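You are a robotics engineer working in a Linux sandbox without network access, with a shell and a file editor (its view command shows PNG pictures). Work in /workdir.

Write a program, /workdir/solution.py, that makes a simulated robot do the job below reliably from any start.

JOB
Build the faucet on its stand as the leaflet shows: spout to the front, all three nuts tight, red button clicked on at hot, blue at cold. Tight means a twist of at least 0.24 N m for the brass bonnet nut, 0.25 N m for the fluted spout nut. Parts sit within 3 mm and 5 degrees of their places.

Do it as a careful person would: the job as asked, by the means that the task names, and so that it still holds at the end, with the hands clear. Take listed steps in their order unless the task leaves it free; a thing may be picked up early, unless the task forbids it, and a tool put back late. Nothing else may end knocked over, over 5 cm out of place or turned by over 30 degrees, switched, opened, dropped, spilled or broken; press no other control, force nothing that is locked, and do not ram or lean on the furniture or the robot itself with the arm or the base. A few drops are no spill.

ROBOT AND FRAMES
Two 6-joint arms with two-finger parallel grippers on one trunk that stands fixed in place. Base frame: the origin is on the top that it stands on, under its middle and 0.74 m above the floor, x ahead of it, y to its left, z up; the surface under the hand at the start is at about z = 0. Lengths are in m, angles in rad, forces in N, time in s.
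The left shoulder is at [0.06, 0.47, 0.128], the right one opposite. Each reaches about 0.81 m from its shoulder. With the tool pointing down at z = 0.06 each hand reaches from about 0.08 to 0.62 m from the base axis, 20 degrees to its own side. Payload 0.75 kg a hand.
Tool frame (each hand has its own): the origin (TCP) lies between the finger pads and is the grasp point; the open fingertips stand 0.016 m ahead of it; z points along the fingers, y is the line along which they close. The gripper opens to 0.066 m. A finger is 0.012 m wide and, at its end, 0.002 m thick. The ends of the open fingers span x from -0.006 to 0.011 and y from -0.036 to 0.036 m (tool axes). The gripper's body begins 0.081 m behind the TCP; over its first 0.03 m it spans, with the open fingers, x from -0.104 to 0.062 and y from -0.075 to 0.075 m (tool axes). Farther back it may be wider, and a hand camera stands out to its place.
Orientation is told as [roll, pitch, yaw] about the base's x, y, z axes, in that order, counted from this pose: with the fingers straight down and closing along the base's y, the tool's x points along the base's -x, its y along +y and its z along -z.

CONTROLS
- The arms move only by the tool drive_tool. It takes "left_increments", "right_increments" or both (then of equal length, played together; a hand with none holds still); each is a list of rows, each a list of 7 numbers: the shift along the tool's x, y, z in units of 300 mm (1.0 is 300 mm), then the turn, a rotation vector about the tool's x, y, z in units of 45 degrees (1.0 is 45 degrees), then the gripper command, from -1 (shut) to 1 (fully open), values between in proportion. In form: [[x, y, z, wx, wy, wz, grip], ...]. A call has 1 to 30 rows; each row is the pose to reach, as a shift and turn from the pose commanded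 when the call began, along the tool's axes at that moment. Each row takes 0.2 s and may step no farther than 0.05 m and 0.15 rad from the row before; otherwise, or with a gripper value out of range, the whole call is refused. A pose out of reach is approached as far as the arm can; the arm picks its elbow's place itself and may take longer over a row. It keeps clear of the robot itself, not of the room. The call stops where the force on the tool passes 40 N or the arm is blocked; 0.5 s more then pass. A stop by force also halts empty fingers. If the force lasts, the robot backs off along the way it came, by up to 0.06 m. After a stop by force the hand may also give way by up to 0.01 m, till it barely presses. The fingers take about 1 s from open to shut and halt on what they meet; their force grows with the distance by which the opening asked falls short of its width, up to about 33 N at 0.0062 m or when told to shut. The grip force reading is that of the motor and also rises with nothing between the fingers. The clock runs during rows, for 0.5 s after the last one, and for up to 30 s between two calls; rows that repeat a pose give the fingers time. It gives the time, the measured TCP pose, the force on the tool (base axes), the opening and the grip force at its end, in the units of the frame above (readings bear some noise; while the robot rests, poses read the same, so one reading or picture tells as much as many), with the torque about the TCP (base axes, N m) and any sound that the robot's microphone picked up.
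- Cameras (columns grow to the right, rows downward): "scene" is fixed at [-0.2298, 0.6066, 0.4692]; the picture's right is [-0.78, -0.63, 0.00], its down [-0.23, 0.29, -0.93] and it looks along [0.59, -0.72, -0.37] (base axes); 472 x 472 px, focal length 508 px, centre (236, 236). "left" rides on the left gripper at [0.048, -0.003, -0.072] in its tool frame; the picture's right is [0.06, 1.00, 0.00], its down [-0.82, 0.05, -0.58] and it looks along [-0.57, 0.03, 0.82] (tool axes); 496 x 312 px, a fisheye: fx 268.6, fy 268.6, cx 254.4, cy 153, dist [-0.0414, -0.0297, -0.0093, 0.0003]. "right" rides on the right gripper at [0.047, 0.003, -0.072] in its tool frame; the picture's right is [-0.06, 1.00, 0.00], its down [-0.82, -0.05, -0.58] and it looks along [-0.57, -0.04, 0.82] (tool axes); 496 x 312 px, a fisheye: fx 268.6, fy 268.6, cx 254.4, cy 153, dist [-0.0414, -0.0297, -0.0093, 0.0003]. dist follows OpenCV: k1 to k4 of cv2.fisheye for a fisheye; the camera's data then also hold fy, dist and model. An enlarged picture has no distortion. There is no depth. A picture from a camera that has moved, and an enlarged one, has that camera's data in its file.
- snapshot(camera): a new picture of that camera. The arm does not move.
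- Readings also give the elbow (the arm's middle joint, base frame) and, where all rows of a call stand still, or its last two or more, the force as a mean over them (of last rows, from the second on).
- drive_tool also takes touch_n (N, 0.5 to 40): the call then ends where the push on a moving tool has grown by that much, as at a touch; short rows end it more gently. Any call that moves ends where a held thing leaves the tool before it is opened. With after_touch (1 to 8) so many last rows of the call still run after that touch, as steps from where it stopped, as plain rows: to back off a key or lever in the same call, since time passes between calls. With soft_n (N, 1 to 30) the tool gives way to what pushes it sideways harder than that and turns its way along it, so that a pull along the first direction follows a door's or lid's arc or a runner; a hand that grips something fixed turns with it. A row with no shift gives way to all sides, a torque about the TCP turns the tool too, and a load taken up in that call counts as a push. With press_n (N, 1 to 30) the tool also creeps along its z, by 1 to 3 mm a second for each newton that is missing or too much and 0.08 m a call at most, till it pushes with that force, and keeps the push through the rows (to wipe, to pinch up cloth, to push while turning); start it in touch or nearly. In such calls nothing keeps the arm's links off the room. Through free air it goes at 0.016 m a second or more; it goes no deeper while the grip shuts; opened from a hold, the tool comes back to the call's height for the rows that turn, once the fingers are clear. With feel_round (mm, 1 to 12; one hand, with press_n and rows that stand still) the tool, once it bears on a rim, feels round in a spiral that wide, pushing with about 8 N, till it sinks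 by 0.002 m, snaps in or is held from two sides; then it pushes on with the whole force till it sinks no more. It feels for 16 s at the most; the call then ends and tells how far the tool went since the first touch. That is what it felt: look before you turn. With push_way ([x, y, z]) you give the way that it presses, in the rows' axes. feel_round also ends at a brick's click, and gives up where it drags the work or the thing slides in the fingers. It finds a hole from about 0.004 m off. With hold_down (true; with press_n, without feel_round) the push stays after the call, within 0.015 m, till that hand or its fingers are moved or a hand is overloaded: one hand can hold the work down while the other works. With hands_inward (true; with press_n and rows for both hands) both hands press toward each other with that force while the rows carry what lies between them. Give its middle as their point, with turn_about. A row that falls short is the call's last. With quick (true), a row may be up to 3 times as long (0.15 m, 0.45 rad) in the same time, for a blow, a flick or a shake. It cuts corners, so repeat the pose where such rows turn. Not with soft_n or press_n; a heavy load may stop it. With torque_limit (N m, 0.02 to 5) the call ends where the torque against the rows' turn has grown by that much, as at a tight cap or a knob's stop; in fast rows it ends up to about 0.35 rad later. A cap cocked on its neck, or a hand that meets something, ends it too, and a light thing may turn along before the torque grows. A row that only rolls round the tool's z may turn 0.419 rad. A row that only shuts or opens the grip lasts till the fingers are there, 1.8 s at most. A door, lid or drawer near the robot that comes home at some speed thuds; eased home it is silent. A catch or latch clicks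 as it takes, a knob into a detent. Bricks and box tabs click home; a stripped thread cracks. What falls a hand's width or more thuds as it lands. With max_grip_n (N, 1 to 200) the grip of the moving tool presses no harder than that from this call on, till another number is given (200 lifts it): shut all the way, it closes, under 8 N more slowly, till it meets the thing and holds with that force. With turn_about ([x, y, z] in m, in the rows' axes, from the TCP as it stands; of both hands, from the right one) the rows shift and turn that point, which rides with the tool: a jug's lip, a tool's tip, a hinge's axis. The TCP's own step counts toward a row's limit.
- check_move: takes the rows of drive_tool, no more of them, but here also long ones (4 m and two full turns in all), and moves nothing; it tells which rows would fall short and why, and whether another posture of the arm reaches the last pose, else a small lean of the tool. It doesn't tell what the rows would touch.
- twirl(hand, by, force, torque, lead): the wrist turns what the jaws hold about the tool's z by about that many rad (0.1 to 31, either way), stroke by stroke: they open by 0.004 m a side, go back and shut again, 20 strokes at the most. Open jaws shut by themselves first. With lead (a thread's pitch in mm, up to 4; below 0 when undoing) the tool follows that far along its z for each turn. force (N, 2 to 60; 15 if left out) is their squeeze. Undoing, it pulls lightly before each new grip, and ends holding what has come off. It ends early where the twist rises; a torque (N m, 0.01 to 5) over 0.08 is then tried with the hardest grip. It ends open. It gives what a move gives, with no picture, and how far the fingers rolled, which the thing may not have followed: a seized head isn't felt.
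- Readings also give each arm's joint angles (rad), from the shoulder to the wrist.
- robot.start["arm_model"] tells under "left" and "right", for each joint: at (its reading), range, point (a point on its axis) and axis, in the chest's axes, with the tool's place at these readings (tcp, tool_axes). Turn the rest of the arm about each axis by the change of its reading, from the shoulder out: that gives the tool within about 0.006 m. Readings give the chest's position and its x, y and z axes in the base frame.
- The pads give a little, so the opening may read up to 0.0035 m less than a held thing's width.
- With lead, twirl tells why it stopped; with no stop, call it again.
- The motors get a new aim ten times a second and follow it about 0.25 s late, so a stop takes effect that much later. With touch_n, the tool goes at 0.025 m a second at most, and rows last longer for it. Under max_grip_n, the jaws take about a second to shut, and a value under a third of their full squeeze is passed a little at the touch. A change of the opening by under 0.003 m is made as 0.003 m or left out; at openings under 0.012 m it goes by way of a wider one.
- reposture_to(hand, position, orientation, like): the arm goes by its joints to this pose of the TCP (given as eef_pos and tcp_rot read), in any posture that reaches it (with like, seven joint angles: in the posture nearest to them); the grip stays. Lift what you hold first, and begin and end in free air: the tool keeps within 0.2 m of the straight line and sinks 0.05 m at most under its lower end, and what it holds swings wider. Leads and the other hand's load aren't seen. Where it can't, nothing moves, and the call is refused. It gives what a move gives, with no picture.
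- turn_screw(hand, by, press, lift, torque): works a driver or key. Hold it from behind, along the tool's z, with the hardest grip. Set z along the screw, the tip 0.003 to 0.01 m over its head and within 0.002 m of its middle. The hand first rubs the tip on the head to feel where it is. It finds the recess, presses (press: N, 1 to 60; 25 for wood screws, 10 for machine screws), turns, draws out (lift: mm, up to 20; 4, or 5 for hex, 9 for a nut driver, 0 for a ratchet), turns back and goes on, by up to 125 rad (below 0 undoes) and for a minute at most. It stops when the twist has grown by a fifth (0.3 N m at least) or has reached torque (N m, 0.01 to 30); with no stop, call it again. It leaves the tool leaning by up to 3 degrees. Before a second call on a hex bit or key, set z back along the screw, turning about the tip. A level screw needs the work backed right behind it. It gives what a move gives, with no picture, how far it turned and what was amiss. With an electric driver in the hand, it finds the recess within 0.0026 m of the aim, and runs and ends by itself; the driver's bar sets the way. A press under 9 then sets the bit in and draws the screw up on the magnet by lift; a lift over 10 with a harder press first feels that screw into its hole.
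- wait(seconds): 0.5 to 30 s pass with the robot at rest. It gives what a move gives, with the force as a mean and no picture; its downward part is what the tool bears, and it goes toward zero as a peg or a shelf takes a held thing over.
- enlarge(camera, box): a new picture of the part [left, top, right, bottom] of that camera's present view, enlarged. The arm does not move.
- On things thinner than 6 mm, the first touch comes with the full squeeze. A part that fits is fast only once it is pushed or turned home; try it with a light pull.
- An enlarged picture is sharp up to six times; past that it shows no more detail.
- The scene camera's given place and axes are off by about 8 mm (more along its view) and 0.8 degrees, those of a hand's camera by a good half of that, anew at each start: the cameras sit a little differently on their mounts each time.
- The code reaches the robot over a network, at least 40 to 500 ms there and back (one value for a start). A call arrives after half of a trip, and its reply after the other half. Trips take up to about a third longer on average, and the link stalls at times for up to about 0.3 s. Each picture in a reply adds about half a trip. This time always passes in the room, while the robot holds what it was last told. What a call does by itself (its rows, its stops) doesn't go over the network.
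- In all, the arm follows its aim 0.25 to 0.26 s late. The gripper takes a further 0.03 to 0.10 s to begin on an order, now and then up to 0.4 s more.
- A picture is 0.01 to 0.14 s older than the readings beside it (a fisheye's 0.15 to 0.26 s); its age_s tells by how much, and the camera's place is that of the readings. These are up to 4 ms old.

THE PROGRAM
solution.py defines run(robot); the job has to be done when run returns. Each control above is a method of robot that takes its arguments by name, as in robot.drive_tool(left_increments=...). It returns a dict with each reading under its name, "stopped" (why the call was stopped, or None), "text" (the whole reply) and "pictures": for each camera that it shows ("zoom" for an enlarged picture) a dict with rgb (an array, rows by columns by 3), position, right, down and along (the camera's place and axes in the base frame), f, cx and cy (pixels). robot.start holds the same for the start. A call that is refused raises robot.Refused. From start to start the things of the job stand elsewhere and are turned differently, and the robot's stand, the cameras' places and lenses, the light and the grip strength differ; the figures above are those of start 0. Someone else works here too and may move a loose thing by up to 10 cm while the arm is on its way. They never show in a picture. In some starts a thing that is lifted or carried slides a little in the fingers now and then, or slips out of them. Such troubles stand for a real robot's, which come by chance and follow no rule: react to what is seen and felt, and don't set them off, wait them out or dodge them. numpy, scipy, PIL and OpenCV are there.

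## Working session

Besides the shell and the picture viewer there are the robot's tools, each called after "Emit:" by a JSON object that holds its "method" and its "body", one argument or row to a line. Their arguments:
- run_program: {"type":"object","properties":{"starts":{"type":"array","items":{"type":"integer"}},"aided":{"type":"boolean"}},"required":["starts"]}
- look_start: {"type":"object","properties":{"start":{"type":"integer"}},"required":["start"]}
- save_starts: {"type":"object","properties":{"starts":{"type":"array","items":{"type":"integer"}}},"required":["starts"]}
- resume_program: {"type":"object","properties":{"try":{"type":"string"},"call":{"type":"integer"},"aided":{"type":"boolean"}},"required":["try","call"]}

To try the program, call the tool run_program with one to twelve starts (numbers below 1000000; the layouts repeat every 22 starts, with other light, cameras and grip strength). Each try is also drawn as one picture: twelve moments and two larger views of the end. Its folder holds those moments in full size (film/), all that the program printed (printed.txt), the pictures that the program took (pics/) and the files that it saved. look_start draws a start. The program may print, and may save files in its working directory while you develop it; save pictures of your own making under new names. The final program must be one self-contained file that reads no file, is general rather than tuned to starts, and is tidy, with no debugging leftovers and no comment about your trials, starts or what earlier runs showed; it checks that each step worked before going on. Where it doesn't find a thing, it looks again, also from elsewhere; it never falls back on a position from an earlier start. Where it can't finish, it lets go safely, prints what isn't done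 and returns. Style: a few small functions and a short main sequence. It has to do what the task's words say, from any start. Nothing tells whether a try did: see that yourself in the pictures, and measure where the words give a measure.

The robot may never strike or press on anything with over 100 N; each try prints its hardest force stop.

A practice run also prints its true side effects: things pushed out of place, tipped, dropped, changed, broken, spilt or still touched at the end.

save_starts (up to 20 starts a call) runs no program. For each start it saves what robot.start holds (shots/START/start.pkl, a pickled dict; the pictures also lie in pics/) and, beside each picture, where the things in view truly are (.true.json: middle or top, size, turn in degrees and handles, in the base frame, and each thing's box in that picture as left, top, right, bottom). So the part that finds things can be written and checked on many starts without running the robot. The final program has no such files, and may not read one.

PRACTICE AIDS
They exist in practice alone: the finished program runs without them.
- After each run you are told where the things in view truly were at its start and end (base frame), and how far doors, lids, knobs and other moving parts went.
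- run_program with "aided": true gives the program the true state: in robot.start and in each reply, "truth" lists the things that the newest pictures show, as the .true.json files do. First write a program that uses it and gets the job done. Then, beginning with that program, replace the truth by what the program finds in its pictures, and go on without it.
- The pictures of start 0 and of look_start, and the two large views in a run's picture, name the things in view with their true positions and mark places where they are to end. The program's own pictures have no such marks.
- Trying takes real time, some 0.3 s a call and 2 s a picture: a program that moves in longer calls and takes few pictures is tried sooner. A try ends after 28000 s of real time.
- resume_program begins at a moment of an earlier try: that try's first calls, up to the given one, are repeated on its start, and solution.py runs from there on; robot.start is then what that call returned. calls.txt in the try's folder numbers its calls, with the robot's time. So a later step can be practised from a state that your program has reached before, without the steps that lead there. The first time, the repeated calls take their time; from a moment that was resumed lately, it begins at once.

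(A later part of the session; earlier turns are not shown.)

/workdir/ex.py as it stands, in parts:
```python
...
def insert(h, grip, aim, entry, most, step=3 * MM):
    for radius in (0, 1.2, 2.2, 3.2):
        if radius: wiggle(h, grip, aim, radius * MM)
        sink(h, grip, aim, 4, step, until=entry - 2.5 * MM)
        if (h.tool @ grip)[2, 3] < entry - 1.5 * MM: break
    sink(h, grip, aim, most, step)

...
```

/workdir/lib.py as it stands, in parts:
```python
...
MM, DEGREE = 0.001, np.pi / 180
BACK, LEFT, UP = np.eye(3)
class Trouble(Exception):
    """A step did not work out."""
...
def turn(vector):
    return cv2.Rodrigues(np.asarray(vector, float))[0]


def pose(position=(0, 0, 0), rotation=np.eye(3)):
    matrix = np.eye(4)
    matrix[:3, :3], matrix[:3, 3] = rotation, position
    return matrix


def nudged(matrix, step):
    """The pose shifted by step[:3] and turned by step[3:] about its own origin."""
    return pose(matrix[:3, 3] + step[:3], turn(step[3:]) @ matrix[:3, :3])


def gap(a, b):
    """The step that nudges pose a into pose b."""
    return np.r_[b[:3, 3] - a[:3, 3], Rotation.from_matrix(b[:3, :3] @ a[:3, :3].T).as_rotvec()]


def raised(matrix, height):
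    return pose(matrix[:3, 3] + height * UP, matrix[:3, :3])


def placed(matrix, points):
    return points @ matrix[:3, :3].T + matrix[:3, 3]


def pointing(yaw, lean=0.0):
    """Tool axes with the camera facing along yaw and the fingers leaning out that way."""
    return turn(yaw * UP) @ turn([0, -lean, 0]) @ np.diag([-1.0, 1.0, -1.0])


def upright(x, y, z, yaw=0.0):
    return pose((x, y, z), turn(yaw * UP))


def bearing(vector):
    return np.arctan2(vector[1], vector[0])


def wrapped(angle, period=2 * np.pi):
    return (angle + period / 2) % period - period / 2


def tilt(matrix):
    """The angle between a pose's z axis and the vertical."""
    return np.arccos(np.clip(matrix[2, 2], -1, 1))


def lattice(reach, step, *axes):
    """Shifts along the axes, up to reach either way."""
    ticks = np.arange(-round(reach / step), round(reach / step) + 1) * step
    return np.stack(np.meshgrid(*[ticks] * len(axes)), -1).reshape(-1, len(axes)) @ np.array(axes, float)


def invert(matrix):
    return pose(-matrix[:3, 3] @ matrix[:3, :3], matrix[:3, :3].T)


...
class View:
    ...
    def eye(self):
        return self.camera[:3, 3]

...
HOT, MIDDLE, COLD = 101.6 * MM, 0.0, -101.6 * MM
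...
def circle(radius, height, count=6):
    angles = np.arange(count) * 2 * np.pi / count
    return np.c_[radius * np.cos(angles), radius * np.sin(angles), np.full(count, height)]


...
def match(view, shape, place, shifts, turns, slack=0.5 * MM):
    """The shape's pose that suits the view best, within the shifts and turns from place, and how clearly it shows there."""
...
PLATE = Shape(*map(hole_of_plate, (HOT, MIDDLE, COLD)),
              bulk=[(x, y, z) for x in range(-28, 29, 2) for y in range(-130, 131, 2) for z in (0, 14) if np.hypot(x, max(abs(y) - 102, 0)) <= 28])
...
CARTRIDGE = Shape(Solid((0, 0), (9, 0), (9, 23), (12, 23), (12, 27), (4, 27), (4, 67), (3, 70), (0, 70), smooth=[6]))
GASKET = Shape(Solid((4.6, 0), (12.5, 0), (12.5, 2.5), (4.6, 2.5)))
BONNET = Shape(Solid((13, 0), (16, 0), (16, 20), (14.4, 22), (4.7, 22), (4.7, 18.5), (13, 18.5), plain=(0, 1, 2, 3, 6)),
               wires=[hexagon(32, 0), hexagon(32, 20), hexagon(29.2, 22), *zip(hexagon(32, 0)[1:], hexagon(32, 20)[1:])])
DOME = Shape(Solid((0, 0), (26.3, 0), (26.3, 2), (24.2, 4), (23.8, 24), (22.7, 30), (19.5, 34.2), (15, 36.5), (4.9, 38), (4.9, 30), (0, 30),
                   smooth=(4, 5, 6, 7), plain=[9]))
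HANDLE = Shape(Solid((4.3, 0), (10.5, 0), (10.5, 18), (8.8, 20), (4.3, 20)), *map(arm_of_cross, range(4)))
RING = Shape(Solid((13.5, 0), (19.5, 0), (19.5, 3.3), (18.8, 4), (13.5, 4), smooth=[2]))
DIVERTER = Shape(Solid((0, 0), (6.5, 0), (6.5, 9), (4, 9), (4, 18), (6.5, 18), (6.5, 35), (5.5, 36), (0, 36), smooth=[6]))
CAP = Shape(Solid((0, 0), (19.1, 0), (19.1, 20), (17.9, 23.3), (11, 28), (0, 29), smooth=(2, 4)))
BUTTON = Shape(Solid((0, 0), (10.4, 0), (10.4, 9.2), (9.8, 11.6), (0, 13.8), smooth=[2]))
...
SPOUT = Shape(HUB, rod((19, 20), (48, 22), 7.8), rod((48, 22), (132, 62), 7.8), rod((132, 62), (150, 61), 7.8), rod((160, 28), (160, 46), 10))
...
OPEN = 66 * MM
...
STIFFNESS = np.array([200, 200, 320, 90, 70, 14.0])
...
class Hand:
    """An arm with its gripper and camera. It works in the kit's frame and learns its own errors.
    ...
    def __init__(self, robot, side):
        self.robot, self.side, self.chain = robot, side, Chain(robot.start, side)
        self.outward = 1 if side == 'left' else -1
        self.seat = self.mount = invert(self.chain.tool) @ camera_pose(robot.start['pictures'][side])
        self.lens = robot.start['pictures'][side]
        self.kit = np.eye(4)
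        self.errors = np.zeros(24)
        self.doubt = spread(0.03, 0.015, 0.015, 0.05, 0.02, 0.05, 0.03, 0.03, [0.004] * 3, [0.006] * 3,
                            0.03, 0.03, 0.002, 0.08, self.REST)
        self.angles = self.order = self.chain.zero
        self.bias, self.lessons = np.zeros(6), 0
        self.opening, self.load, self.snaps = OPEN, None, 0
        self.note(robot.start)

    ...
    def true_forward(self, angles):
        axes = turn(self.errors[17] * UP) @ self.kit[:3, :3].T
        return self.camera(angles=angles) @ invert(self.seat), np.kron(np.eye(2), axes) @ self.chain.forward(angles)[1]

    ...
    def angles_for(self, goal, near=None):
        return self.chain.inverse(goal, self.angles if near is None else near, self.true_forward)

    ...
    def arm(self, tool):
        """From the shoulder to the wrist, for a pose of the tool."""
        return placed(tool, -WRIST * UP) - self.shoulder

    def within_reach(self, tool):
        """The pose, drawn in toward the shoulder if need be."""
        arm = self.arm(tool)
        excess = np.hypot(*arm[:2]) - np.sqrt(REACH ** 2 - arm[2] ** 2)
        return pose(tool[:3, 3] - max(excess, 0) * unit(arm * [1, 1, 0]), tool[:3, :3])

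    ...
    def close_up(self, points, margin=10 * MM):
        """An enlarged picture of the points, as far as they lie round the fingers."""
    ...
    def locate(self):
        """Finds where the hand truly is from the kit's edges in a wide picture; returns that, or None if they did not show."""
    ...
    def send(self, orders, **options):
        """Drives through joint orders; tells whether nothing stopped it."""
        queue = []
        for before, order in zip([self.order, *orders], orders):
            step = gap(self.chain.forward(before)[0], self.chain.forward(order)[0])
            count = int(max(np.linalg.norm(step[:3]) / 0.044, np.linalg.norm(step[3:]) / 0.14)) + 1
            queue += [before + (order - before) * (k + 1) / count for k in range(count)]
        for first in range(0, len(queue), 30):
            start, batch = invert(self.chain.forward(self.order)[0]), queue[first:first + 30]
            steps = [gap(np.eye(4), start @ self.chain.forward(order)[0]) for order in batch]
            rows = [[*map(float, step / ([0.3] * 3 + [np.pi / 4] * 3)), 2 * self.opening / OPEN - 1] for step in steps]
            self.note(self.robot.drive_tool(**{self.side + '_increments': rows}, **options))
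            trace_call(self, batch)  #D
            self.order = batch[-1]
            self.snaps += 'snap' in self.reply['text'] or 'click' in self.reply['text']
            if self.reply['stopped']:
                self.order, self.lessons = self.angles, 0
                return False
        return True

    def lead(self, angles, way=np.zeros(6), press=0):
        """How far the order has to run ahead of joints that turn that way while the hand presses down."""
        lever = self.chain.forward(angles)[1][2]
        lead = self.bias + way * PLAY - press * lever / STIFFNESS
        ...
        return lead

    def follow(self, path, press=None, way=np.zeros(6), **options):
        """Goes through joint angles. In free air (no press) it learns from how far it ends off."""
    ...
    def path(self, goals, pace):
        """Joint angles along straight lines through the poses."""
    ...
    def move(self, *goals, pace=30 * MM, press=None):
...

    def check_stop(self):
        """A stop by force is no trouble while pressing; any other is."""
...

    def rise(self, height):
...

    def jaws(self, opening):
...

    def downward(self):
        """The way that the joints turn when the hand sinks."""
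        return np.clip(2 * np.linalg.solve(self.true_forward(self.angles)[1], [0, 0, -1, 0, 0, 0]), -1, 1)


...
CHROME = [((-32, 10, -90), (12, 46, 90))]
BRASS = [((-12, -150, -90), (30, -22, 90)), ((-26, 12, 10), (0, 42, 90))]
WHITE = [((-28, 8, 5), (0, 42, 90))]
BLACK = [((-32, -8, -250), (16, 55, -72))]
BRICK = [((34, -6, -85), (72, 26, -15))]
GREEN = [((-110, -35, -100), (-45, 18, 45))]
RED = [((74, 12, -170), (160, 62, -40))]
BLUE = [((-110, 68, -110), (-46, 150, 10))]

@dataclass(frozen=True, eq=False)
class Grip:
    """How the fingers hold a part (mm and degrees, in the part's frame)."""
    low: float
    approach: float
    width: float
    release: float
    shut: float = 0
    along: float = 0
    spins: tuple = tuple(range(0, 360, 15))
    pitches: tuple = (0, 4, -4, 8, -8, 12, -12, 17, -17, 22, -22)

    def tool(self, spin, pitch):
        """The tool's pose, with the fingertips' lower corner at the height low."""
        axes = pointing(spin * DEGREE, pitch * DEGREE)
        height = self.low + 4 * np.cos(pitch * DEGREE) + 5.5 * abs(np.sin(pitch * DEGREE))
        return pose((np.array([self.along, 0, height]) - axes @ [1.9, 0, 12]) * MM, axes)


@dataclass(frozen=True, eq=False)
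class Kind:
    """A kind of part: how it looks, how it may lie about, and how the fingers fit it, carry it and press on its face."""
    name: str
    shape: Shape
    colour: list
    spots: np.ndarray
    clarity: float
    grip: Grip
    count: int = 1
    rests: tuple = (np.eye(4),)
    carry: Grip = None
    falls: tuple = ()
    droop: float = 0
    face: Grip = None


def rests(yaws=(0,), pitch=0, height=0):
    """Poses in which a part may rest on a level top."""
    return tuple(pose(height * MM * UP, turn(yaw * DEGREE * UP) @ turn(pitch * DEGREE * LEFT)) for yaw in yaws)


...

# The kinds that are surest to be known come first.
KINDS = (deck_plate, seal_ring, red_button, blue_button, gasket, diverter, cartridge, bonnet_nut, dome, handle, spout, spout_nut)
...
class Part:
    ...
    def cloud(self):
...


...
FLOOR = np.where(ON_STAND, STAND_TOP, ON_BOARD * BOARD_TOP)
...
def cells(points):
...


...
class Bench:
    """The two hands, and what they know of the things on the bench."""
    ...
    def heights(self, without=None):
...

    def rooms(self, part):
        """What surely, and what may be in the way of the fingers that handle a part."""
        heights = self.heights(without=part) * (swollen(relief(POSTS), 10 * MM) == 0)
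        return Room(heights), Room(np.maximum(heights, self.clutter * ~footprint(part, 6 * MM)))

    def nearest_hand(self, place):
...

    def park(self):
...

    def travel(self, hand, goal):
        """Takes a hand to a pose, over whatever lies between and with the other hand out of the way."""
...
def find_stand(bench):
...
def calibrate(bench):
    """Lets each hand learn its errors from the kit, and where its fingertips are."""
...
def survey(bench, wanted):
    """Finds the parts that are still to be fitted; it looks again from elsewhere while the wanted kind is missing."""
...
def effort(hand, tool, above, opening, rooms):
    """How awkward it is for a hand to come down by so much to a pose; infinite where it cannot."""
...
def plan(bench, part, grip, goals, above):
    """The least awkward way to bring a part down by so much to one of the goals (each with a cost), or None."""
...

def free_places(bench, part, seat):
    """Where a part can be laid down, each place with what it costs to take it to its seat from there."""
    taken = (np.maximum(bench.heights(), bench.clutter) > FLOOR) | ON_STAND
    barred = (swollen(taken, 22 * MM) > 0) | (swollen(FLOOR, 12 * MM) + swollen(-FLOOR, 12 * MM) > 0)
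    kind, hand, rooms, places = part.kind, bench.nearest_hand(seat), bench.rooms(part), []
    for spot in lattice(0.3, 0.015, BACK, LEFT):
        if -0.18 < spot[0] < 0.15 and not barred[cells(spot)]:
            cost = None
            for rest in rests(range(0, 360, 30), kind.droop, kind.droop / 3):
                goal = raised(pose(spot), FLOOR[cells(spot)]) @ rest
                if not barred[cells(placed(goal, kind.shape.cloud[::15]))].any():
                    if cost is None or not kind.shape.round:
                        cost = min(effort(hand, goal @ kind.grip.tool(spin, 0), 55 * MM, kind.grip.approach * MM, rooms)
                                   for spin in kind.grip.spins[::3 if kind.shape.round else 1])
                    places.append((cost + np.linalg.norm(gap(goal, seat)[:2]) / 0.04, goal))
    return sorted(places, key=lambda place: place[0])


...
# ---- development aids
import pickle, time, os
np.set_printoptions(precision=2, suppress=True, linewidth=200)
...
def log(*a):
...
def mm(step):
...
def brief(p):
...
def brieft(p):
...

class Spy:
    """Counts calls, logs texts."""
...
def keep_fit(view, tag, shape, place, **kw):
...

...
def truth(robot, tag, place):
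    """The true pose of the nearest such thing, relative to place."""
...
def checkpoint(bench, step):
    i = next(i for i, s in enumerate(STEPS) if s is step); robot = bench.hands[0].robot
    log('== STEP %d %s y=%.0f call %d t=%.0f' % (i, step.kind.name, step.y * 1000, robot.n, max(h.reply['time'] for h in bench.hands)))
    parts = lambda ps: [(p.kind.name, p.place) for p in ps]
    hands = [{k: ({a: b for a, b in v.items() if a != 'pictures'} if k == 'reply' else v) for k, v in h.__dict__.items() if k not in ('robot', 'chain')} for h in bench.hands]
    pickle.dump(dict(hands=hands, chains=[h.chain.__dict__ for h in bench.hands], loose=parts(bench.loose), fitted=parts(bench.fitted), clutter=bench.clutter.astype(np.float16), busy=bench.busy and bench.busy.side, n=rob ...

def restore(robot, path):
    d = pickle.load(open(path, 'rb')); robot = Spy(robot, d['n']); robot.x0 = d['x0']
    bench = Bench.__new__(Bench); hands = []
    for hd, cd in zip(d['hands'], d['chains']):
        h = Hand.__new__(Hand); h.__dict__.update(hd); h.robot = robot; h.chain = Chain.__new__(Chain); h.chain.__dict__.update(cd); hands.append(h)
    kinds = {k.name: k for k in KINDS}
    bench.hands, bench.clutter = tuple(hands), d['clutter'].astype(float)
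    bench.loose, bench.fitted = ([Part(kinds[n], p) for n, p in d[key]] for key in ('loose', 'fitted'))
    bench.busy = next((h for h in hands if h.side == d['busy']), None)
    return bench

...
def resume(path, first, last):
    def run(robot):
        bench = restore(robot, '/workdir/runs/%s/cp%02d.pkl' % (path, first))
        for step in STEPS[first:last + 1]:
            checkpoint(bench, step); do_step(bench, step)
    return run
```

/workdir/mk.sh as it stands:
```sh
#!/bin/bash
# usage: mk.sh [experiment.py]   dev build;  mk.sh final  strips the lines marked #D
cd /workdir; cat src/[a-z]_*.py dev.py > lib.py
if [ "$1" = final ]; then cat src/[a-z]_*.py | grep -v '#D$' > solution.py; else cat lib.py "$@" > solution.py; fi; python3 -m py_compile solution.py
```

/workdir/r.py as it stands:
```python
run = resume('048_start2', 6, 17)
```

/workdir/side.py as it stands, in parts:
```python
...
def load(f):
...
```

View /workdir/v/a.png

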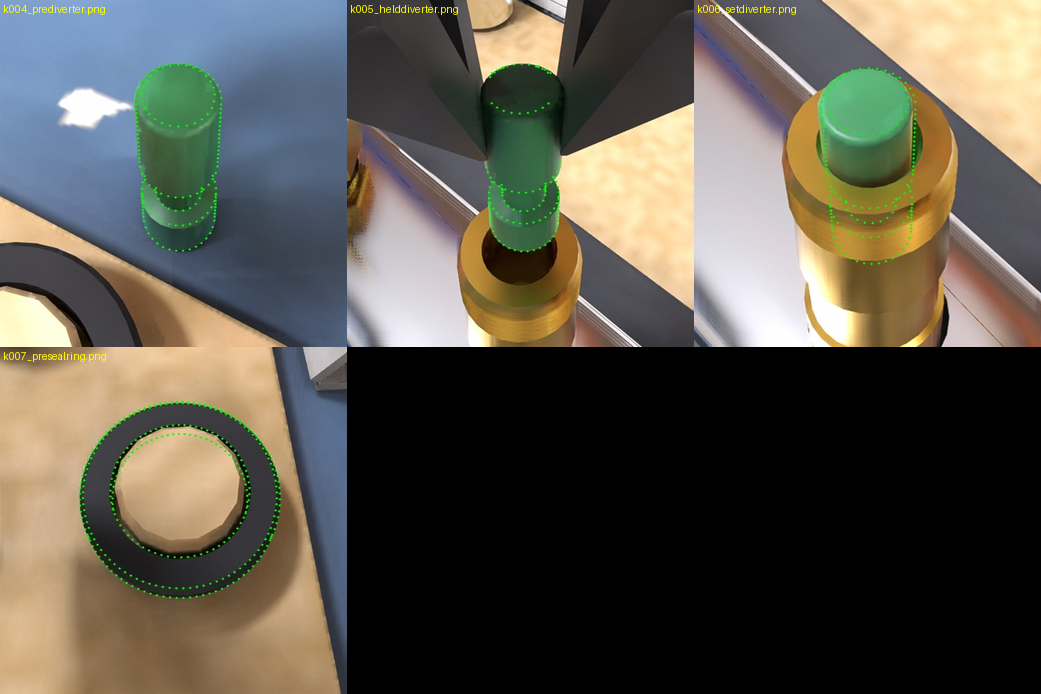

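View /workdir/runs/049_start2/film.png

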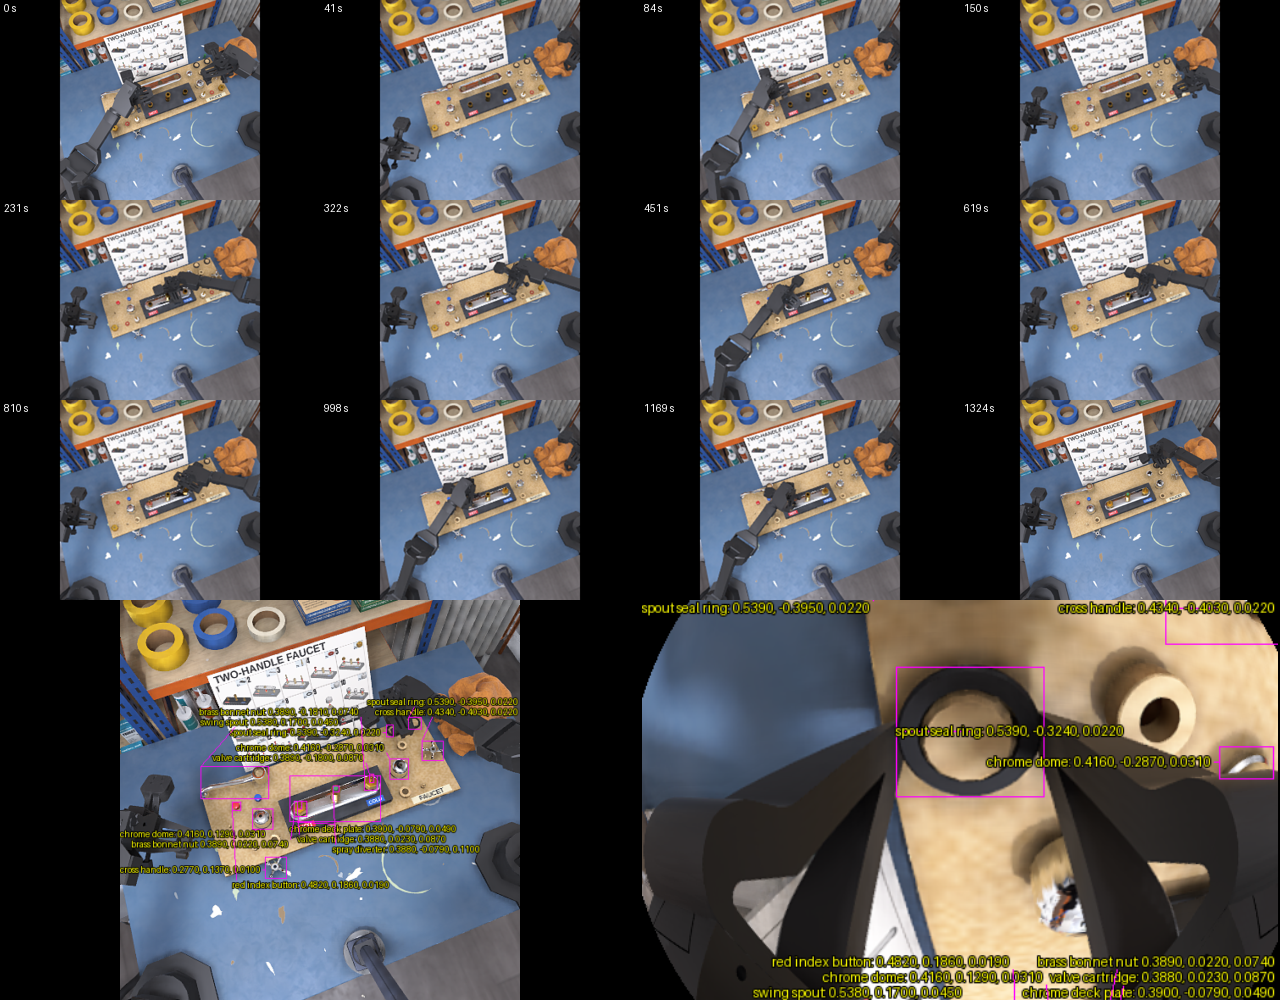

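```bash
cd /workdir && cp -r src src_bak1 && python3 - <<'P'
def sub(p, old, new, n=1):
    s=open(p).read(); assert s.count(old)>=1, (p, old); open(p,'w').write(s.replace(old,new) if n==0 else s.replace(old,new,n))
# hand
p='src/c_hand.py'
sub(p,"self.opening, self.load, self.snaps = OPEN, None, 0","self.opening, self.load, self.grip, self.snaps = OPEN, None, None, 0")
sub(p,"""        queue = []
""","""        queue, haste = [], 3 if 'quick' in options else 1
""")
sub(p,"np.linalg.norm(step[3:]) / 0.14)) + 1","np.linalg.norm(step[3:]) / 0.145) / haste) + 1")
sub(p,"""    def downward(self):""","""    def holding(self):
        \"\"\"Whether the fingers are as far apart as their grip on the load should leave them.\"\"\"
        return abs(self.width - self.opening) > MM and abs(self.width / MM - self.grip.width) < self.grip.give

    def downward(self):""")
# parts
p='src/d_parts.py'
sub(p,"""    shut: float = 0
""","""    shut: float = 0
    give: float = 3
""")
s=open(p).read()
a=s.index('@dataclass(frozen=True, eq=False)\nclass Kind'); b=s.index('# The kinds that are surest')
s=s[:a]+'''@dataclass(frozen=True, eq=False)
class Kind:
    """A kind of part: how it looks and may lie about, and how the fingers fit it, press on its face, carry it and turn it."""
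    name: str
    shape: Shape
    colour: list
    spots: np.ndarray
    clarity: float
    grip: Grip
    face: Grip
    count: int = 1
    rests: tuple = (np.eye(4),)
    carry: Grip = None
    lever: Grip = None
    falls: tuple = ()
    droop: float = 0


def rests(yaws=(0,), pitch=0, height=0):
    """Poses in which a part may rest on a level top."""
    return tuple(pose(height * MM * UP, turn(yaw * DEGREE * UP) @ turn(pitch * DEGREE * LEFT)) for yaw in yaws)


def face(height, opening):
    """The fingertips set on a part's top, on both sides of what sticks out of it."""
    return Grip(height, opening, 0, opening + 9, pitches=(0, 4, 8, 12))


deck_plate = Kind('deck plate', PLATE, CHROME, np.array([(x, y, 12) for x in (-19, 19) for y in (-110, -40, 40, 110)]), 0.3,
                  Grip(1.5, 66, 55, 66, spins=(90, 270)), face(14, 31), rests=rests(np.arange(0, 180, 1.5)))
seal_ring = Kind('seal ring', RING, BLACK, circle(16.5, 4, 8), 0.3, Grip(2, 13, 20.7, 16, shut=26, pitches=(0, 4, -4)), face(4, 31), 2,
                 rests() + rests(height=8), carry=Grip(-1, 52, 33, 48, shut=27, give=7))
red_button = Kind('red button', BUTTON, RED, circle(4, 12), 0.35, Grip(3, 33, 19.6, 33), face(13.5, 0))
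blue_button = replace(red_button, name='blue button', colour=BLUE)
gasket = Kind('gasket', GASKET, BRICK, circle(8.5, 2.5), 0.3, Grip(-2, 37, 24, 36), face(2.5, 13), 2, rests() + rests(height=8.4))
diverter = Kind('diverter', DIVERTER, GREEN, np.outer([21, 25, 29, 33], UP), 0.15, Grip(24, 27, 11.5, 24), face(36, 0),
                rests=rests() + rests(range(0, 360, 10), 90, 6.5))
cartridge = Kind('cartridge', CARTRIDGE, WHITE, circle(8, 25), 0.25, Grip(28.5, 24, 7, 22), face(27, 13), 2,
                 falls=rests(range(0, 360, 6), 92, 12))
bonnet_nut = Kind('bonnet nut', BONNET, BRASS, circle(10, 22), 0.25, Grip(6, 46, 31, 46, spins=tuple(range(0, 360, 60))), face(22, 14), 2,
                  rests(range(0, 60, 10)))
dome = Kind('dome', DOME, CHROME, circle(13, 36), 0.35, Grip(10, 64, 49, 62), face(37.7, 14), 2)
between_arms = Grip(5, 30, 23, 30, give=4, spins=(45, 135, 225, 315))
handle = Kind('handle', HANDLE, CHROME, np.r_[circle(26, 14, 4), circle(17, 13, 4)], 0.18, between_arms, face(20, 12), 2,
              rests(range(0, 90, 6)), lever=between_arms)
spout = Kind('spout', SPOUT, CHROME, np.r_[circle(16, 42, 4), [(x, 0, z) for x, z in ((35, 24), (60, 30), (90, 45), (120, 60), (145, 64))]], 0.2,
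             Grip(32.5, 54, 39.6, 54, spins=(90, 270), pitches=(0, 4, -4, 8, -8)), face(42, 31),
             rests=sum((rests(range(0, 360, 2), pitch, pitch / 3) for pitch in (3, 7, 11, 15)), ()), droop=11,
             carry=Grip(17, 34, 15, 36, along=55, spins=(0, 180)), lever=Grip(38, 34, 15, 30, along=100, spins=(0, 180)))
spout_nut = Kind('spout nut', CAP, CHROME, circle(9, 27), 0.28, Grip(8, 52, 37, 50), face(29, 0))

'''+s[b:]
open(p,'w').write(s)
# bench
p='src/f_bench.py'
sub(p,"""def free_places(""","""def come_over(bench, part, grip):
    \"\"\"Brings the handiest hand over a part on its post; gives that hand and its pose in the part's frame.\"\"\"
    rooms = bench.rooms(part)
    options = [(effort(hand, part.place @ hold, 25 * MM, grip.approach * MM, rooms)
                + (np.linalg.norm(gap(hand.tool, part.place @ hold)[3:]) if hand is bench.busy else 4), hand, hold)
               for hold, _ in holds(part, grip) for hand in bench.hands]
    _, hand, hold = min(options, key=lambda option: option[0])
    tool, hand.opening = part.place @ hold, OPEN * 0.6
    bench.travel(hand, raised(tool, max(bench.top(part.place) + 26 * MM - tool[2, 3], 25 * MM)))
    hand.locate()
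    hand.jaws(grip.approach * MM)
    hand.move(hand.within_reach(raised(tool, hand.above(tool) - 5 * MM)), pace=2 * MM)
    return hand, hold


def free_places(""")
sub(p,"""    def rooms(self, part):""","""    def top(self, place):
        \"\"\"The height of a post with what is on it.\"\"\"
        return self.heights()[np.hypot(X - place[0, 3], Y - place[1, 3]) < 15 * MM].max()

    def rooms(self, part):""")
P
cat > src/g_skills.py <<'P'


# ---------------------------------------------------------------- taking and laying down

def sight(hand, part, place, shifts, swing):
    """A part's pose and how clearly it shows, from a close look; it may be shifted, and its far end swung round."""
    shape = part.kind.shape
    view = hand.close_up(placed(place, shape.cloud))
    turns = np.zeros((1, 3)) if shape.round and tilt(place) < 1 else lattice(swing / shape.size, MM / shape.size, UP)
    found, clarity = match(view, shape, place, shifts, turns)
    tag = ('held ' if hand.load else 'pre ' if shifts[:, 0].any() else 'set ') + part.kind.name  #D
    log('  ', tag, keep_fit(view, tag, shape, found), brief(found), 'moved', mm(gap(place, found)), 'c %.2f' % clarity, truth(hand.robot, tag, found))  #D
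    return found, clarity / part.kind.clarity


def take_hold(hand, part, grip, hold):
    """Brings the open fingers down round a part and grips it."""
    tool = part.place @ hold
    for _ in range(3):
        hand.move(tool, pace=4 * MM)
        if hand.above(tool) < 0.8 * MM:
            break
    log('   reach', mm(gap(tool, hand.tool)), hand.force)  #D
    if hand.above(tool) > 2.5 * MM:
        raise Trouble(f'something keeps the fingers from the {part.kind.name}')
    hand.jaws(grip.shut * MM)
    log('   shut', mm(gap(tool, hand.tool))[:3], 'w %.1f' % (hand.width / MM), 'f', hand.reply[hand.side + '_grasp_force'])  #D
    hand.grip, hand.load = grip, Part(part.kind, invert(hand.tool) @ part.place)
    hand.load.place[1, 3] = invert(hold)[1, 3]
    check_grip(hand)


def check_grip(hand):
    if not hand.holding():
        raise Trouble(f'the {hand.load.kind.name} is not in the fingers')


def pick_up(bench, carry):
    hand, part, grip = carry.hand, carry.part, carry.grip
    hand.opening, tool = OPEN, part.place @ carry.hold
    above = min(part.cloud()[:, 2].max() - tool[2, 3] + 30 * MM, 55 * MM)
    bench.travel(hand, raised(tool, above))
    hand.locate()
    part.place, clarity = sight(hand, part, part.place, lattice(6 * MM, 0.5 * MM, BACK, LEFT), 6 * MM)
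    if clarity < 0.6:
        raise Trouble(f'the {part.kind.name} is not where it was')
    hand.jaws(grip.approach * MM)
    hand.move(raised(part.place @ carry.hold, above - 8 * MM), pace=3 * MM)
    take_hold(hand, part, grip, carry.hold)
    bench.loose.remove(part)
    hand.rise(40 * MM)


def let_go(hand):
    """Opens the fingers and draws them up; returns the part."""
    part, hand.load = Part(hand.load.kind, hand.tool @ hand.load.place), None
    hand.follow([hand.angles], 0)
    hand.jaws(hand.grip.release * MM)
    hand.rise(20 * MM)
    return part


def lay_down(bench, hand, goal):
    tool = goal @ invert(hand.load.place)
    bench.travel(hand, raised(tool, 12 * MM))
    sink(hand, tool, 4)
    check_grip(hand)
    part = let_go(hand)
    log('   laid', brief(part.place))  #D
    part.place = pose([*part.place[:2, 3], goal[2, 3]], goal[:3, :3])
    bench.loose.append(part)
    return part


def free_hand(bench):
    """After a mishap: lays down what the hand still holds, else opens it, and draws it up."""
    hand = bench.busy
    if hand.load and hand.holding():
        part, hold = Part(hand.load.kind, hand.tool @ hand.load.place), invert(hand.load.place)
        rooms, places = bench.rooms(part), free_places(bench, part, part.place)[:400]
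        _, goal = min(places, key=lambda place: place[0] + effort(hand, place[1] @ hold, 30 * MM, hand.grip.release * MM, rooms))
        hand.rise(np.clip(bench.top(part.place) + 5 * MM - part.place[2, 3], 5 * MM, 90 * MM))
        lay_down(bench, hand, goal)
    elif hand.load:
        let_go(hand)
    else:
        hand.jaws(min(hand.width + 8 * MM, OPEN))
        hand.rise(30 * MM)


# ---------------------------------------------------------------- fitting by touch

TIGHT = 0.48  # N m at the wrist's motor: what the nuts need, the joint's friction and a margin


def sink(hand, aim, most):
    """Lowers the hand to just past aim, or until a push of most newtons moves it no farther."""
    push, snaps, step = 0, hand.snaps, 3 * MM
    trace = []  #D
    while push <= most and hand.above(aim) > -2 * MM and hand.snaps == snaps:
        height = hand.above(aim)
        angles = hand.path([raised(aim, height - step)], 1)[-1]
        order = angles + hand.lead(angles, hand.downward(), push)
        if not hand.send([(hand.order + order) / 2, order]):
            hand.check_stop()
            break
        sunk = height - hand.above(aim)
        trace.append('%.1f/%.0f' % (hand.above(aim) / MM, hand.force[2]))  #D
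        push = max(0, push + 4 * (sunk < step / 2) - 2 * (sunk > 1.5 * step))
        if hand.force[2] > 32 and sunk < 0.6 * MM:
            break
    log('   sink', most, ' '.join(trace if len(trace) < 9 else trace[:3] + ['..'] + trace[-5:]), mm(gap(aim, hand.tool))[:2], hand.force[:2])  #D


def wiggle(hand, aim, radius):
    """Presses lightly and feels round in a circle, with a slight twist."""
    centre = raised(aim, hand.above(aim) - MM)
    steps = [size * radius * np.array([np.cos(angle), np.sin(angle), 0, 0, 0, 10 * np.sin(2 * angle)])
             for angle, size in zip(np.arange(12) * np.pi / 4, [0.5, *[1] * 9, 0.5, 0])]
    if not hand.follow(hand.path([nudged(centre, step) for step in steps], 1), 5, hand.downward()):
        hand.check_stop()
    log('   wiggle %.1f' % (radius / MM), mm(gap(aim, hand.tool))[:3])  #D


def lower(hand, aim, push, slack):
    """Brings the held part down its post until the hand is at aim or within slack of it, feeling for the way where it is held up."""
    sink(hand, aim, 4)
    level, tries = hand.above(aim), 0
    while hand.above(aim) > (1.5 * MM if tries < 2 else slack):
        if tries == 4:
            raise Trouble(f'the {hand.load.kind.name} does not go on')
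        tries += 1
        wiggle(hand, aim, (0.2 + tries) * MM)
        sink(hand, aim, push)
        if hand.above(aim) < level - 4 * MM:
            level, tries = hand.above(aim), 1


def press_on(bench, part, push, below):
    """Presses on a part's face until it gives no more; tells how far it stands above its place, down to so far below."""
    hand, hold = come_over(bench, part, part.kind.face)
    aim = part.place @ hold
    sink(hand, raised(aim, -below), push)
    proud = hand.above(aim)
    hand.follow([hand.angles], 0)
    hand.opening = part.kind.face.release * MM
    hand.rise(15 * MM)
    log('   proud %.1f' % (proud / MM))  #D
    return proud


def screw_stroke(hand):
    """Turns the held nut clockwise by two thirds of a turn, pressing lightly; tells whether it got tight on the way."""
    clockwise = -np.sign(hand.true_forward(hand.angles)[1][5, 5]) * np.eye(6)[5]
    order = hand.angles + hand.lead(hand.angles, hand.downward(), 2) * (clockwise == 0)
    if hand.send([order + clockwise * 240 * DEGREE], torque_limit=0.12):
        log('   stroke', brieft(hand.tool), 'w %.1f Mz %.2f' % (hand.width / MM, hand.reply[hand.side + '_moment'][2]), hand.force)  #D
        return False
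    order[5] = hand.angles[5]
    for _ in range(12):
        order = order + clockwise * 3 * DEGREE
        if not hand.send([order] * 2):
            raise Trouble('a nut jams')
        log('    creep', brieft(hand.tool), 'twist %.2f Mz %.2f w %.1f' % ((order - hand.angles) @ clockwise * STIFFNESS[5], hand.reply[hand.side + '_moment'][2], hand.width / MM))  #D
        if (order - hand.angles) @ clockwise * STIFFNESS[5] > TIGHT:
            return True
    return False


def tighten(bench, part, seat):
    """Screws a nut down to the height seat, stroke by stroke."""
    hand, grip = bench.nearest_hand(part.place), part.kind.grip
    first = bearing(hand.arm(part.place)) + 125 * DEGREE
    position, flat = [*part.place[:2, 3], seat + grip.tool(0, 0)[2, 3] + 3 * MM], bearing(part.place[:, 0])
    hand.opening = grip.release * MM
    for stroke in range(12):
        tool = pose(position, pointing(first + wrapped(flat - first, 60 * DEGREE)))
        if stroke == 0:
            bench.travel(hand, raised(tool, 45 * MM))
            hand.locate()
        else:
            hand.follow([np.r_[hand.angles[:5], hand.angles_for(tool)[5]]], 0, quick=True)
        hand.move(tool, pace=5 * MM)
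        hand.jaws(0)
        if not -3 < hand.width / MM - grip.width < 7:
            raise Trouble(f'the fingers missed the {part.kind.name}')
        tight, flat = screw_stroke(hand), bearing(-hand.tool[:, 0])
        hand.follow([hand.angles], 0)
        hand.jaws(grip.release * MM)
        part.place = upright(*position[:2], seat if tight else part.place[2, 3], flat)
        if tight:
            return hand.rise(20 * MM)
    raise Trouble(f'the {part.kind.name} does not get tight')


def square_up(bench, part, yaws):
    """Looks how a part is turned on its post, and turns it until it is near one of the yaws."""
    for _ in range(4):
        hand = bench.nearest_hand(part.place)
        hand.opening, middle = OPEN, part.cloud().mean(0)
        bench.travel(hand, upright(*middle[:2], 0.19 + part.kind.shape.size / 5, bearing(hand.arm(part.place))) @ pose([-0.03, 0, 0], pointing(0)))
        hand.locate()
        place, clarity = sight(hand, part, part.place, lattice(MM, 0.5 * MM, UP), 0.2 * part.kind.shape.size)
        if clarity < 0.6:
            raise Trouble(f'the {part.kind.name} does not show on its post')
        part.place = upright(*part.place[:3, 3], bearing(place[:, 0]))
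        error = min((wrapped(bearing(place[:, 0]) - yaw * DEGREE) for yaw in yaws), key=abs)
        if abs(error) < min(3 * DEGREE, 3 * MM / part.kind.shape.size):
            return
        hand, hold = come_over(bench, part, part.kind.lever)
        take_hold(hand, part, part.kind.lever, hold)
        aim = goal = part.place @ upright(0, 0, 0, -error) @ invert(hand.load.place)
        for _ in range(4):
            hand.move(aim, pace=2 * MM, press=0)
            aim = nudged(aim, 0.8 * gap(hand.tool, goal) * [1, 1, 0, 0, 0, 1])
            log('    swing', mm(gap(goal, hand.tool)), hand.force)  #D
        part.place = upright(*part.place[:3, 3], bearing(let_go(hand).place[:, 0]))
    raise Trouble(f'the {part.kind.name} cannot be set straight')
P
cat > src/h_steps.py <<'P'


# ---------------------------------------------------------------- the leaflet's steps

@dataclass(frozen=True)
class Step:
    """A part goes on the post at y. Its foot is carried down to stop, or within slack of it, and pushed (N) to its seat;
    a nut is then screwed down by its thread (mm)."""
    kind: Kind
    y: float
    stop: float
    slack: float
    seat: float
    push: float = 4
    thread: float = 0
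    yaws: tuple = tuple(range(0, 360, 15))

    def place(self, height, yaw=0):
        return upright(0, self.y, height * MM, yaw * DEGREE)


STEPS = (Step(deck_plate, MIDDLE, 42.5, 8, 42.5, yaws=(0, 180)),
         *(Step(cartridge, y, 58, 6, 52, push=32) for y in (COLD, HOT)),
         *(Step(gasket, y, 86, 15, 78.6, push=32) for y in (HOT, COLD)),
         *(Step(bonnet_nut, y, 70, 8, 70, thread=7) for y in (COLD, HOT)),
         Step(diverter, MIDDLE, 97, 8, 92),
         Step(seal_ring, MIDDLE, 117, 1.5, 56),
         Step(spout, MIDDLE, 60, 8, 60, yaws=(180,)),
         Step(seal_ring, MIDDLE, 117, 1.5, 102),
         Step(spout_nut, MIDDLE, 112.3, 4, 112.3, thread=6.3),
         *(Step(dome, y, 56, 8, 56) for y in (COLD, HOT)),
         *(Step(handle, y, 94, 8, 94, push=12, yaws=(0, 90, 180, 270)) for y in (HOT, COLD)),
         Step(red_button, HOT, 115.3, 3.5, 114, push=32),
         Step(blue_button, COLD, 115.3, 3.5, 114, push=32))


def headroom(bench, step):
    """How far above its stop a part has to come in over the post."""
    return bench.top(step.place(0)) + (9 - step.stop) * MM


def fetch(bench, step):
    """Takes up a part for the step, by way of a free place where one grip or one hand will not do."""
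    if not any(part.kind is step.kind for part in bench.loose):
        survey(bench, step.kind)
    kind, seat = step.kind, step.place(step.seat)
    part = min((part for part in bench.loose if part.kind is kind), key=lambda part: np.linalg.norm(gap(part.place, seat)[:2]))
    goals = [(0, step.place(step.stop, yaw)) for yaw in step.yaws]
    pegged = kind is seal_ring and part.place[2, 3] > FLOOR[cells(part.place[:3, 3])] + 4 * MM
    askew = not kind.droop and 0.05 < tilt(part.place) < 1
    carry = None if pegged or askew else plan(bench, part, kind.grip, goals, headroom(bench, step))
    if carry is None:
        relay = plan(bench, part, kind.carry or kind.grip, free_places(bench, part, seat), 30 * MM)
        if relay:
            pick_up(bench, relay)
            carry = plan(bench, lay_down(bench, relay.hand, relay.goal), kind.grip, goals, headroom(bench, step))
    if carry is None:
        raise Trouble(f'the {kind.name} cannot be reached')
    pick_up(bench, carry)
    return carry


def put_on(bench, carry, step):
    """Sets the held part on its post; returns it as it was let go."""
    hand, above = carry.hand, headroom(bench, step)
    bench.travel(hand, raised(carry.goal, above) @ invert(hand.load.place))
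    hand.locate()
    check_grip(hand)
    place, _ = sight(hand, hand.load, hand.tool @ hand.load.place, lattice(3 * MM, 0.5 * MM, BACK, LEFT), 6 * MM)
    hand.load.place = invert(hand.tool) @ place
    aim = carry.goal @ invert(hand.load.place)
    hand.move(raised(aim, above - 5 * MM), pace=2 * MM)
    log('   over', mm(gap(aim, hand.tool)), 'headroom %.0f' % (above / MM))  #D
    lower(hand, aim, step.push, step.slack * MM)
    check_grip(hand)
    return let_go(hand)


def sits(bench, part, step):
    """Presses a part home; tells whether it is on its post at all."""
    for _ in range(2):
        proud = press_on(bench, part, step.push, step.thread * MM) / MM
        if proud < 2:
            return proud > -1.9 - step.thread
    raise Trouble(f'the {part.kind.name} does not go home')


def do_step(bench, step):
    """Fits one part; after a mishap it frees the hand, finds out where the part has got to, and goes on from there."""
    part, near_post = Part(step.kind, step.place(step.seat, step.yaws[0])), False
    for attempt in range(7):
        try:
            if attempt:
                free_hand(bench)
                bench.loose = bench.loose if near_post and sits(bench, part, step) else []
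            if not bench.loose or not near_post:
                near_post = False
                carry, near_post = fetch(bench, step), True
                left = put_on(bench, carry, step).place
                part.place = step.place(step.seat, bearing(left[:, 0]) / DEGREE)
                if (step.stop > step.seat or abs(left[2, 3] - part.place[2, 3]) > 1.5 * MM) and not sits(bench, part, step):
                    raise Trouble(f'the {part.kind.name} is not on its post')
            if step.thread:
                tighten(bench, part, (step.seat - step.thread) * MM)
            bench.fitted.append(part)
            return
        except Trouble as trouble:
            print(f'{trouble}; trying again')
            log('  TROUBLE', trouble)  #D
    raise Trouble(f'the {step.kind.name} could not be fitted')


def set_straight(bench, kind):
    for part, step in zip(bench.fitted, STEPS):
        if part.kind is kind:
            square_up(bench, part, step.yaws)


def run(robot):
    robot = Spy(robot)  #D
    bench = Bench(robot)
    find_stand(bench)
    calibrate(bench)
    for step in STEPS:
        checkpoint(bench, step)  #D
        do_step(bench, step)
        set_straight(bench, {spout_nut: spout, handle: handle}.get(step.kind))
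    bench.park()
P
python3 - <<'P'
s=open('/workdir/dev.py').read()
s=s.replace("checkpoint(bench, step); do_step(bench, step)\n","checkpoint(bench, step); do_step(bench, step)\n            set_straight(bench, {spout_nut: spout, handle: handle}.get(step.kind))\n        bench.park()\n")
s=s.replace("h = Hand.__new__(Hand); h.__dict__.update(hd);","h = Hand.__new__(Hand); h.__dict__.update(hd); h.grip = None;")
s=s.replace("if k not in ('robot', 'chain')}","if k not in ('robot', 'chain', 'grip')}")
s=s.replace("call %d t=%.0f' % (i, step.kind.name, step.y * 1000, robot.n, max(h.reply['time'] for h in bench.hands)))","call %d t=%.0f %s cpu %.0f rss %.0f' % (i, step.kind.name, step.y * 1000, robot.n, max(h.reply['time'] for h in bench.hands), time.strftime('%H:%M:%S'), time.process_time(), resource.getrusage(0).ru_maxrss / 1024))")
s=s.replace("import pickle, time, os","import pickle, time, os, resource")
open('/workdir/dev.py','w').write(s)
P
./mk.sh r.py; python3 - <<'P'
import sys; sys.path.insert(0,'/workdir')
import pickle, numpy as np
from lib import *
class R: start=None; Refused=Exception
R.start={}
b=restore(R,'/workdir/runs/049_start2/cp08.pkl')
h=b.hands[0]; print(h.chain.range, b.hands[1].chain.range)
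for h,y in ((b.hands[0],COLD),(b.hands[0],0),(b.hands[1],HOT)):
    first=bearing(h.arm(upright(0,y,.07)))+125*DEGREE
    for d in (30,0,-30,-240-30-36):
        t=pose([0,y,.085],pointing(first+d*DEGREE)); print(h.side,d,h.angles_for(t))
P
```

```text
[[-3.05  3.05]
 [-1.82  1.22]
 [ 0.03  3.11]
 [-3.05  3.05]
 [-1.83  2.2 ]
 [-3.05  3.05]] [[-3.05  3.05]
 [-1.82  1.22]
 [ 0.03  3.11]
 [-3.05  3.05]
 [-1.83  2.2 ]
 [-3.05  3.05]]
right 30 [ 0.74  0.34  1.59 -0.02  1.2  -2.7 ]
right 0 [ 0.74  0.34  1.59 -0.02  1.2  -2.17]
right -30 [ 0.74  0.34  1.59 -0.02  1.2  -1.65]
right -306 None
right 30 [ 0.88  0.59  1.19 -0.02  1.36 -2.7 ]
right 0 [ 0.89  0.59  1.18 -0.02  1.36 -2.17]
right -30 [ 0.89  0.59  1.18 -0.02  1.36 -1.65]
right -306 None
left 30 [0.92 0.77 0.84 0.05 1.52 2.73]
left 0 [0.92 0.78 0.84 0.05 1.52 2.2 ]
left -30 [0.92 0.78 0.83 0.05 1.53 1.68]
left -306 None
```

```bash
cd /workdir && python3 - <<'P'
def sub(p, old, new):
    s=open(p).read(); assert s.count(old)==1, (p, old); open(p,'w').write(s.replace(old,new))
sub('src/g_skills.py','+ 125 * DEGREE','+ 135 * DEGREE')
sub('src/h_steps.py',"""                bench.loose = bench.loose if near_post and sits(bench, part, step) else []
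            if not bench.loose or not near_post:
                near_post = False
""","""            if not (near_post and sits(bench, part, step)):
                bench.loose, near_post = [] if attempt else bench.loose, False
""")
P
./mk.sh r.py
```

```text
(no output)
```

Emit:
{"method": "resume_program", "body": {
  "try": "048_start2",
  "call": 497,
  "aided": true
}}

```text
start 2: the program crashed; ended at 1775 s after 360 calls; force stops 0; side effects: tf seal0 is still touched; picture: runs/050_start2/film.png
truly, at the start (base frame, m): chrome deck plate middle [0.509, -0.08, 0.019], turned -90.0 degrees; valve cartridge middle [0.346, 0.115, 0.047], turned -90.0 degrees; fiber gasket middle [0.346, 0.172, 0.022], turned -90.0 degrees; chrome dome middle [0.416, 0.128, 0.031], turned -90.0 degrees; cross handle middle [0.277, 0.137, 0.01], turned 45.0 degrees; spout seal ring middle [0.54, -0.325, 0.022], turned -90.0 degrees; valve cartridge middle [0.346, -0.275, 0.047], turned -90.0 degrees; fiber gasket middle [0.346, -0.332, 0.022], turned -90.0 degrees; chrome dome middle [0.416, -0.288, 0.031], turned -90.0 degrees; cross handle middle [0.435, -0.404, 0.022], turned 153.0 degrees; spout seal ring middle [0.54, -0.395, 0.022], turned -90.0 degrees; swing spout middle [0.539, 0.169, 0.045], turned -180.0 degrees; spray diverter middle [0.581, -0.4, 0.018], turned 70.0 degrees; brass bonnet nut middle [0.348, 0.242, 0.023], turned 44.0 degrees; red index button middle [0.482, 0.185, 0.019], turned -90.0 degrees; brass bonnet nut middle [0.352, -0.395, 0.023], turned -90.0 degrees
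truly, at the end (base frame, m): chrome deck plate middle [0.389, -0.079, 0.049], turned -90.0 degrees; valve cartridge middle [0.388, 0.022, 0.087], turned -104.0 degrees; chrome dome middle [0.416, 0.128, 0.031], turned -90.0 degrees; cross handle middle [0.277, 0.137, 0.01], turned 45.0 degrees; spout seal ring middle [0.533, -0.326, 0.04], turned -77.0 degrees; valve cartridge middle [0.388, -0.181, 0.087], turned -75.0 degrees; chrome dome middle [0.415, -0.288, 0.031], turned -90.0 degrees; cross handle middle [0.434, -0.404, 0.022], turned 153.0 degrees; spout seal ring middle [0.539, -0.395, 0.022], turned -90.0 degrees; swing spout middle [0.538, 0.169, 0.045], turned -180.0 degrees; spray diverter middle [0.389, -0.079, 0.11], turned 90.0 degrees; brass bonnet nut middle [0.388, 0.022, 0.074], turned -91.0 degrees; red index button middle [0.482, 0.185, 0.019], turned -90.0 degrees; brass bonnet nut middle [0.388, -0.181, 0.074], turned -63.0 degrees; blue index button middle [0.482, 0.12, 0.019], turned -90.0 degrees; fluted spout nut middle [0.498, -0.26, 0.026], turned -90.0 degrees
the right hand was stopped: stopped in row 7 (right hand): the held thing left the tool; the commanded pose is now the measured one; trying again
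the right hand was stopped: stopped in row 7 (right hand): the held thing left the tool; the commanded pose is now the measured one; trying again
the right hand was stopped: stopped in row 6 (right hand): the held thing left the tool; the commanded pose is now the measured one; trying again
the right hand was stopped: stopped in row 7 (right hand): the held thing left the tool; the commanded pose is now the measured one; trying again
the seal ring is not in the fingers; trying again
the seal ring is not where it was; trying again
the right hand was stopped: stopped in row 7 (right hand): the held thing left the tool; the commanded pose is now the measured one; trying again
Traceback (most recent call last):
  File "solution.py", line 1555, in run
    checkpoint(bench, step); do_step(bench, step)
                             ~~~~~~~^^^^^^^^^^^^^
  File "solution.py", line 1446, in do_step
    raise Trouble(f'the {step.kind.name} could not be fitted')
<run_path>.Trouble: the seal ring could not be fitted
```

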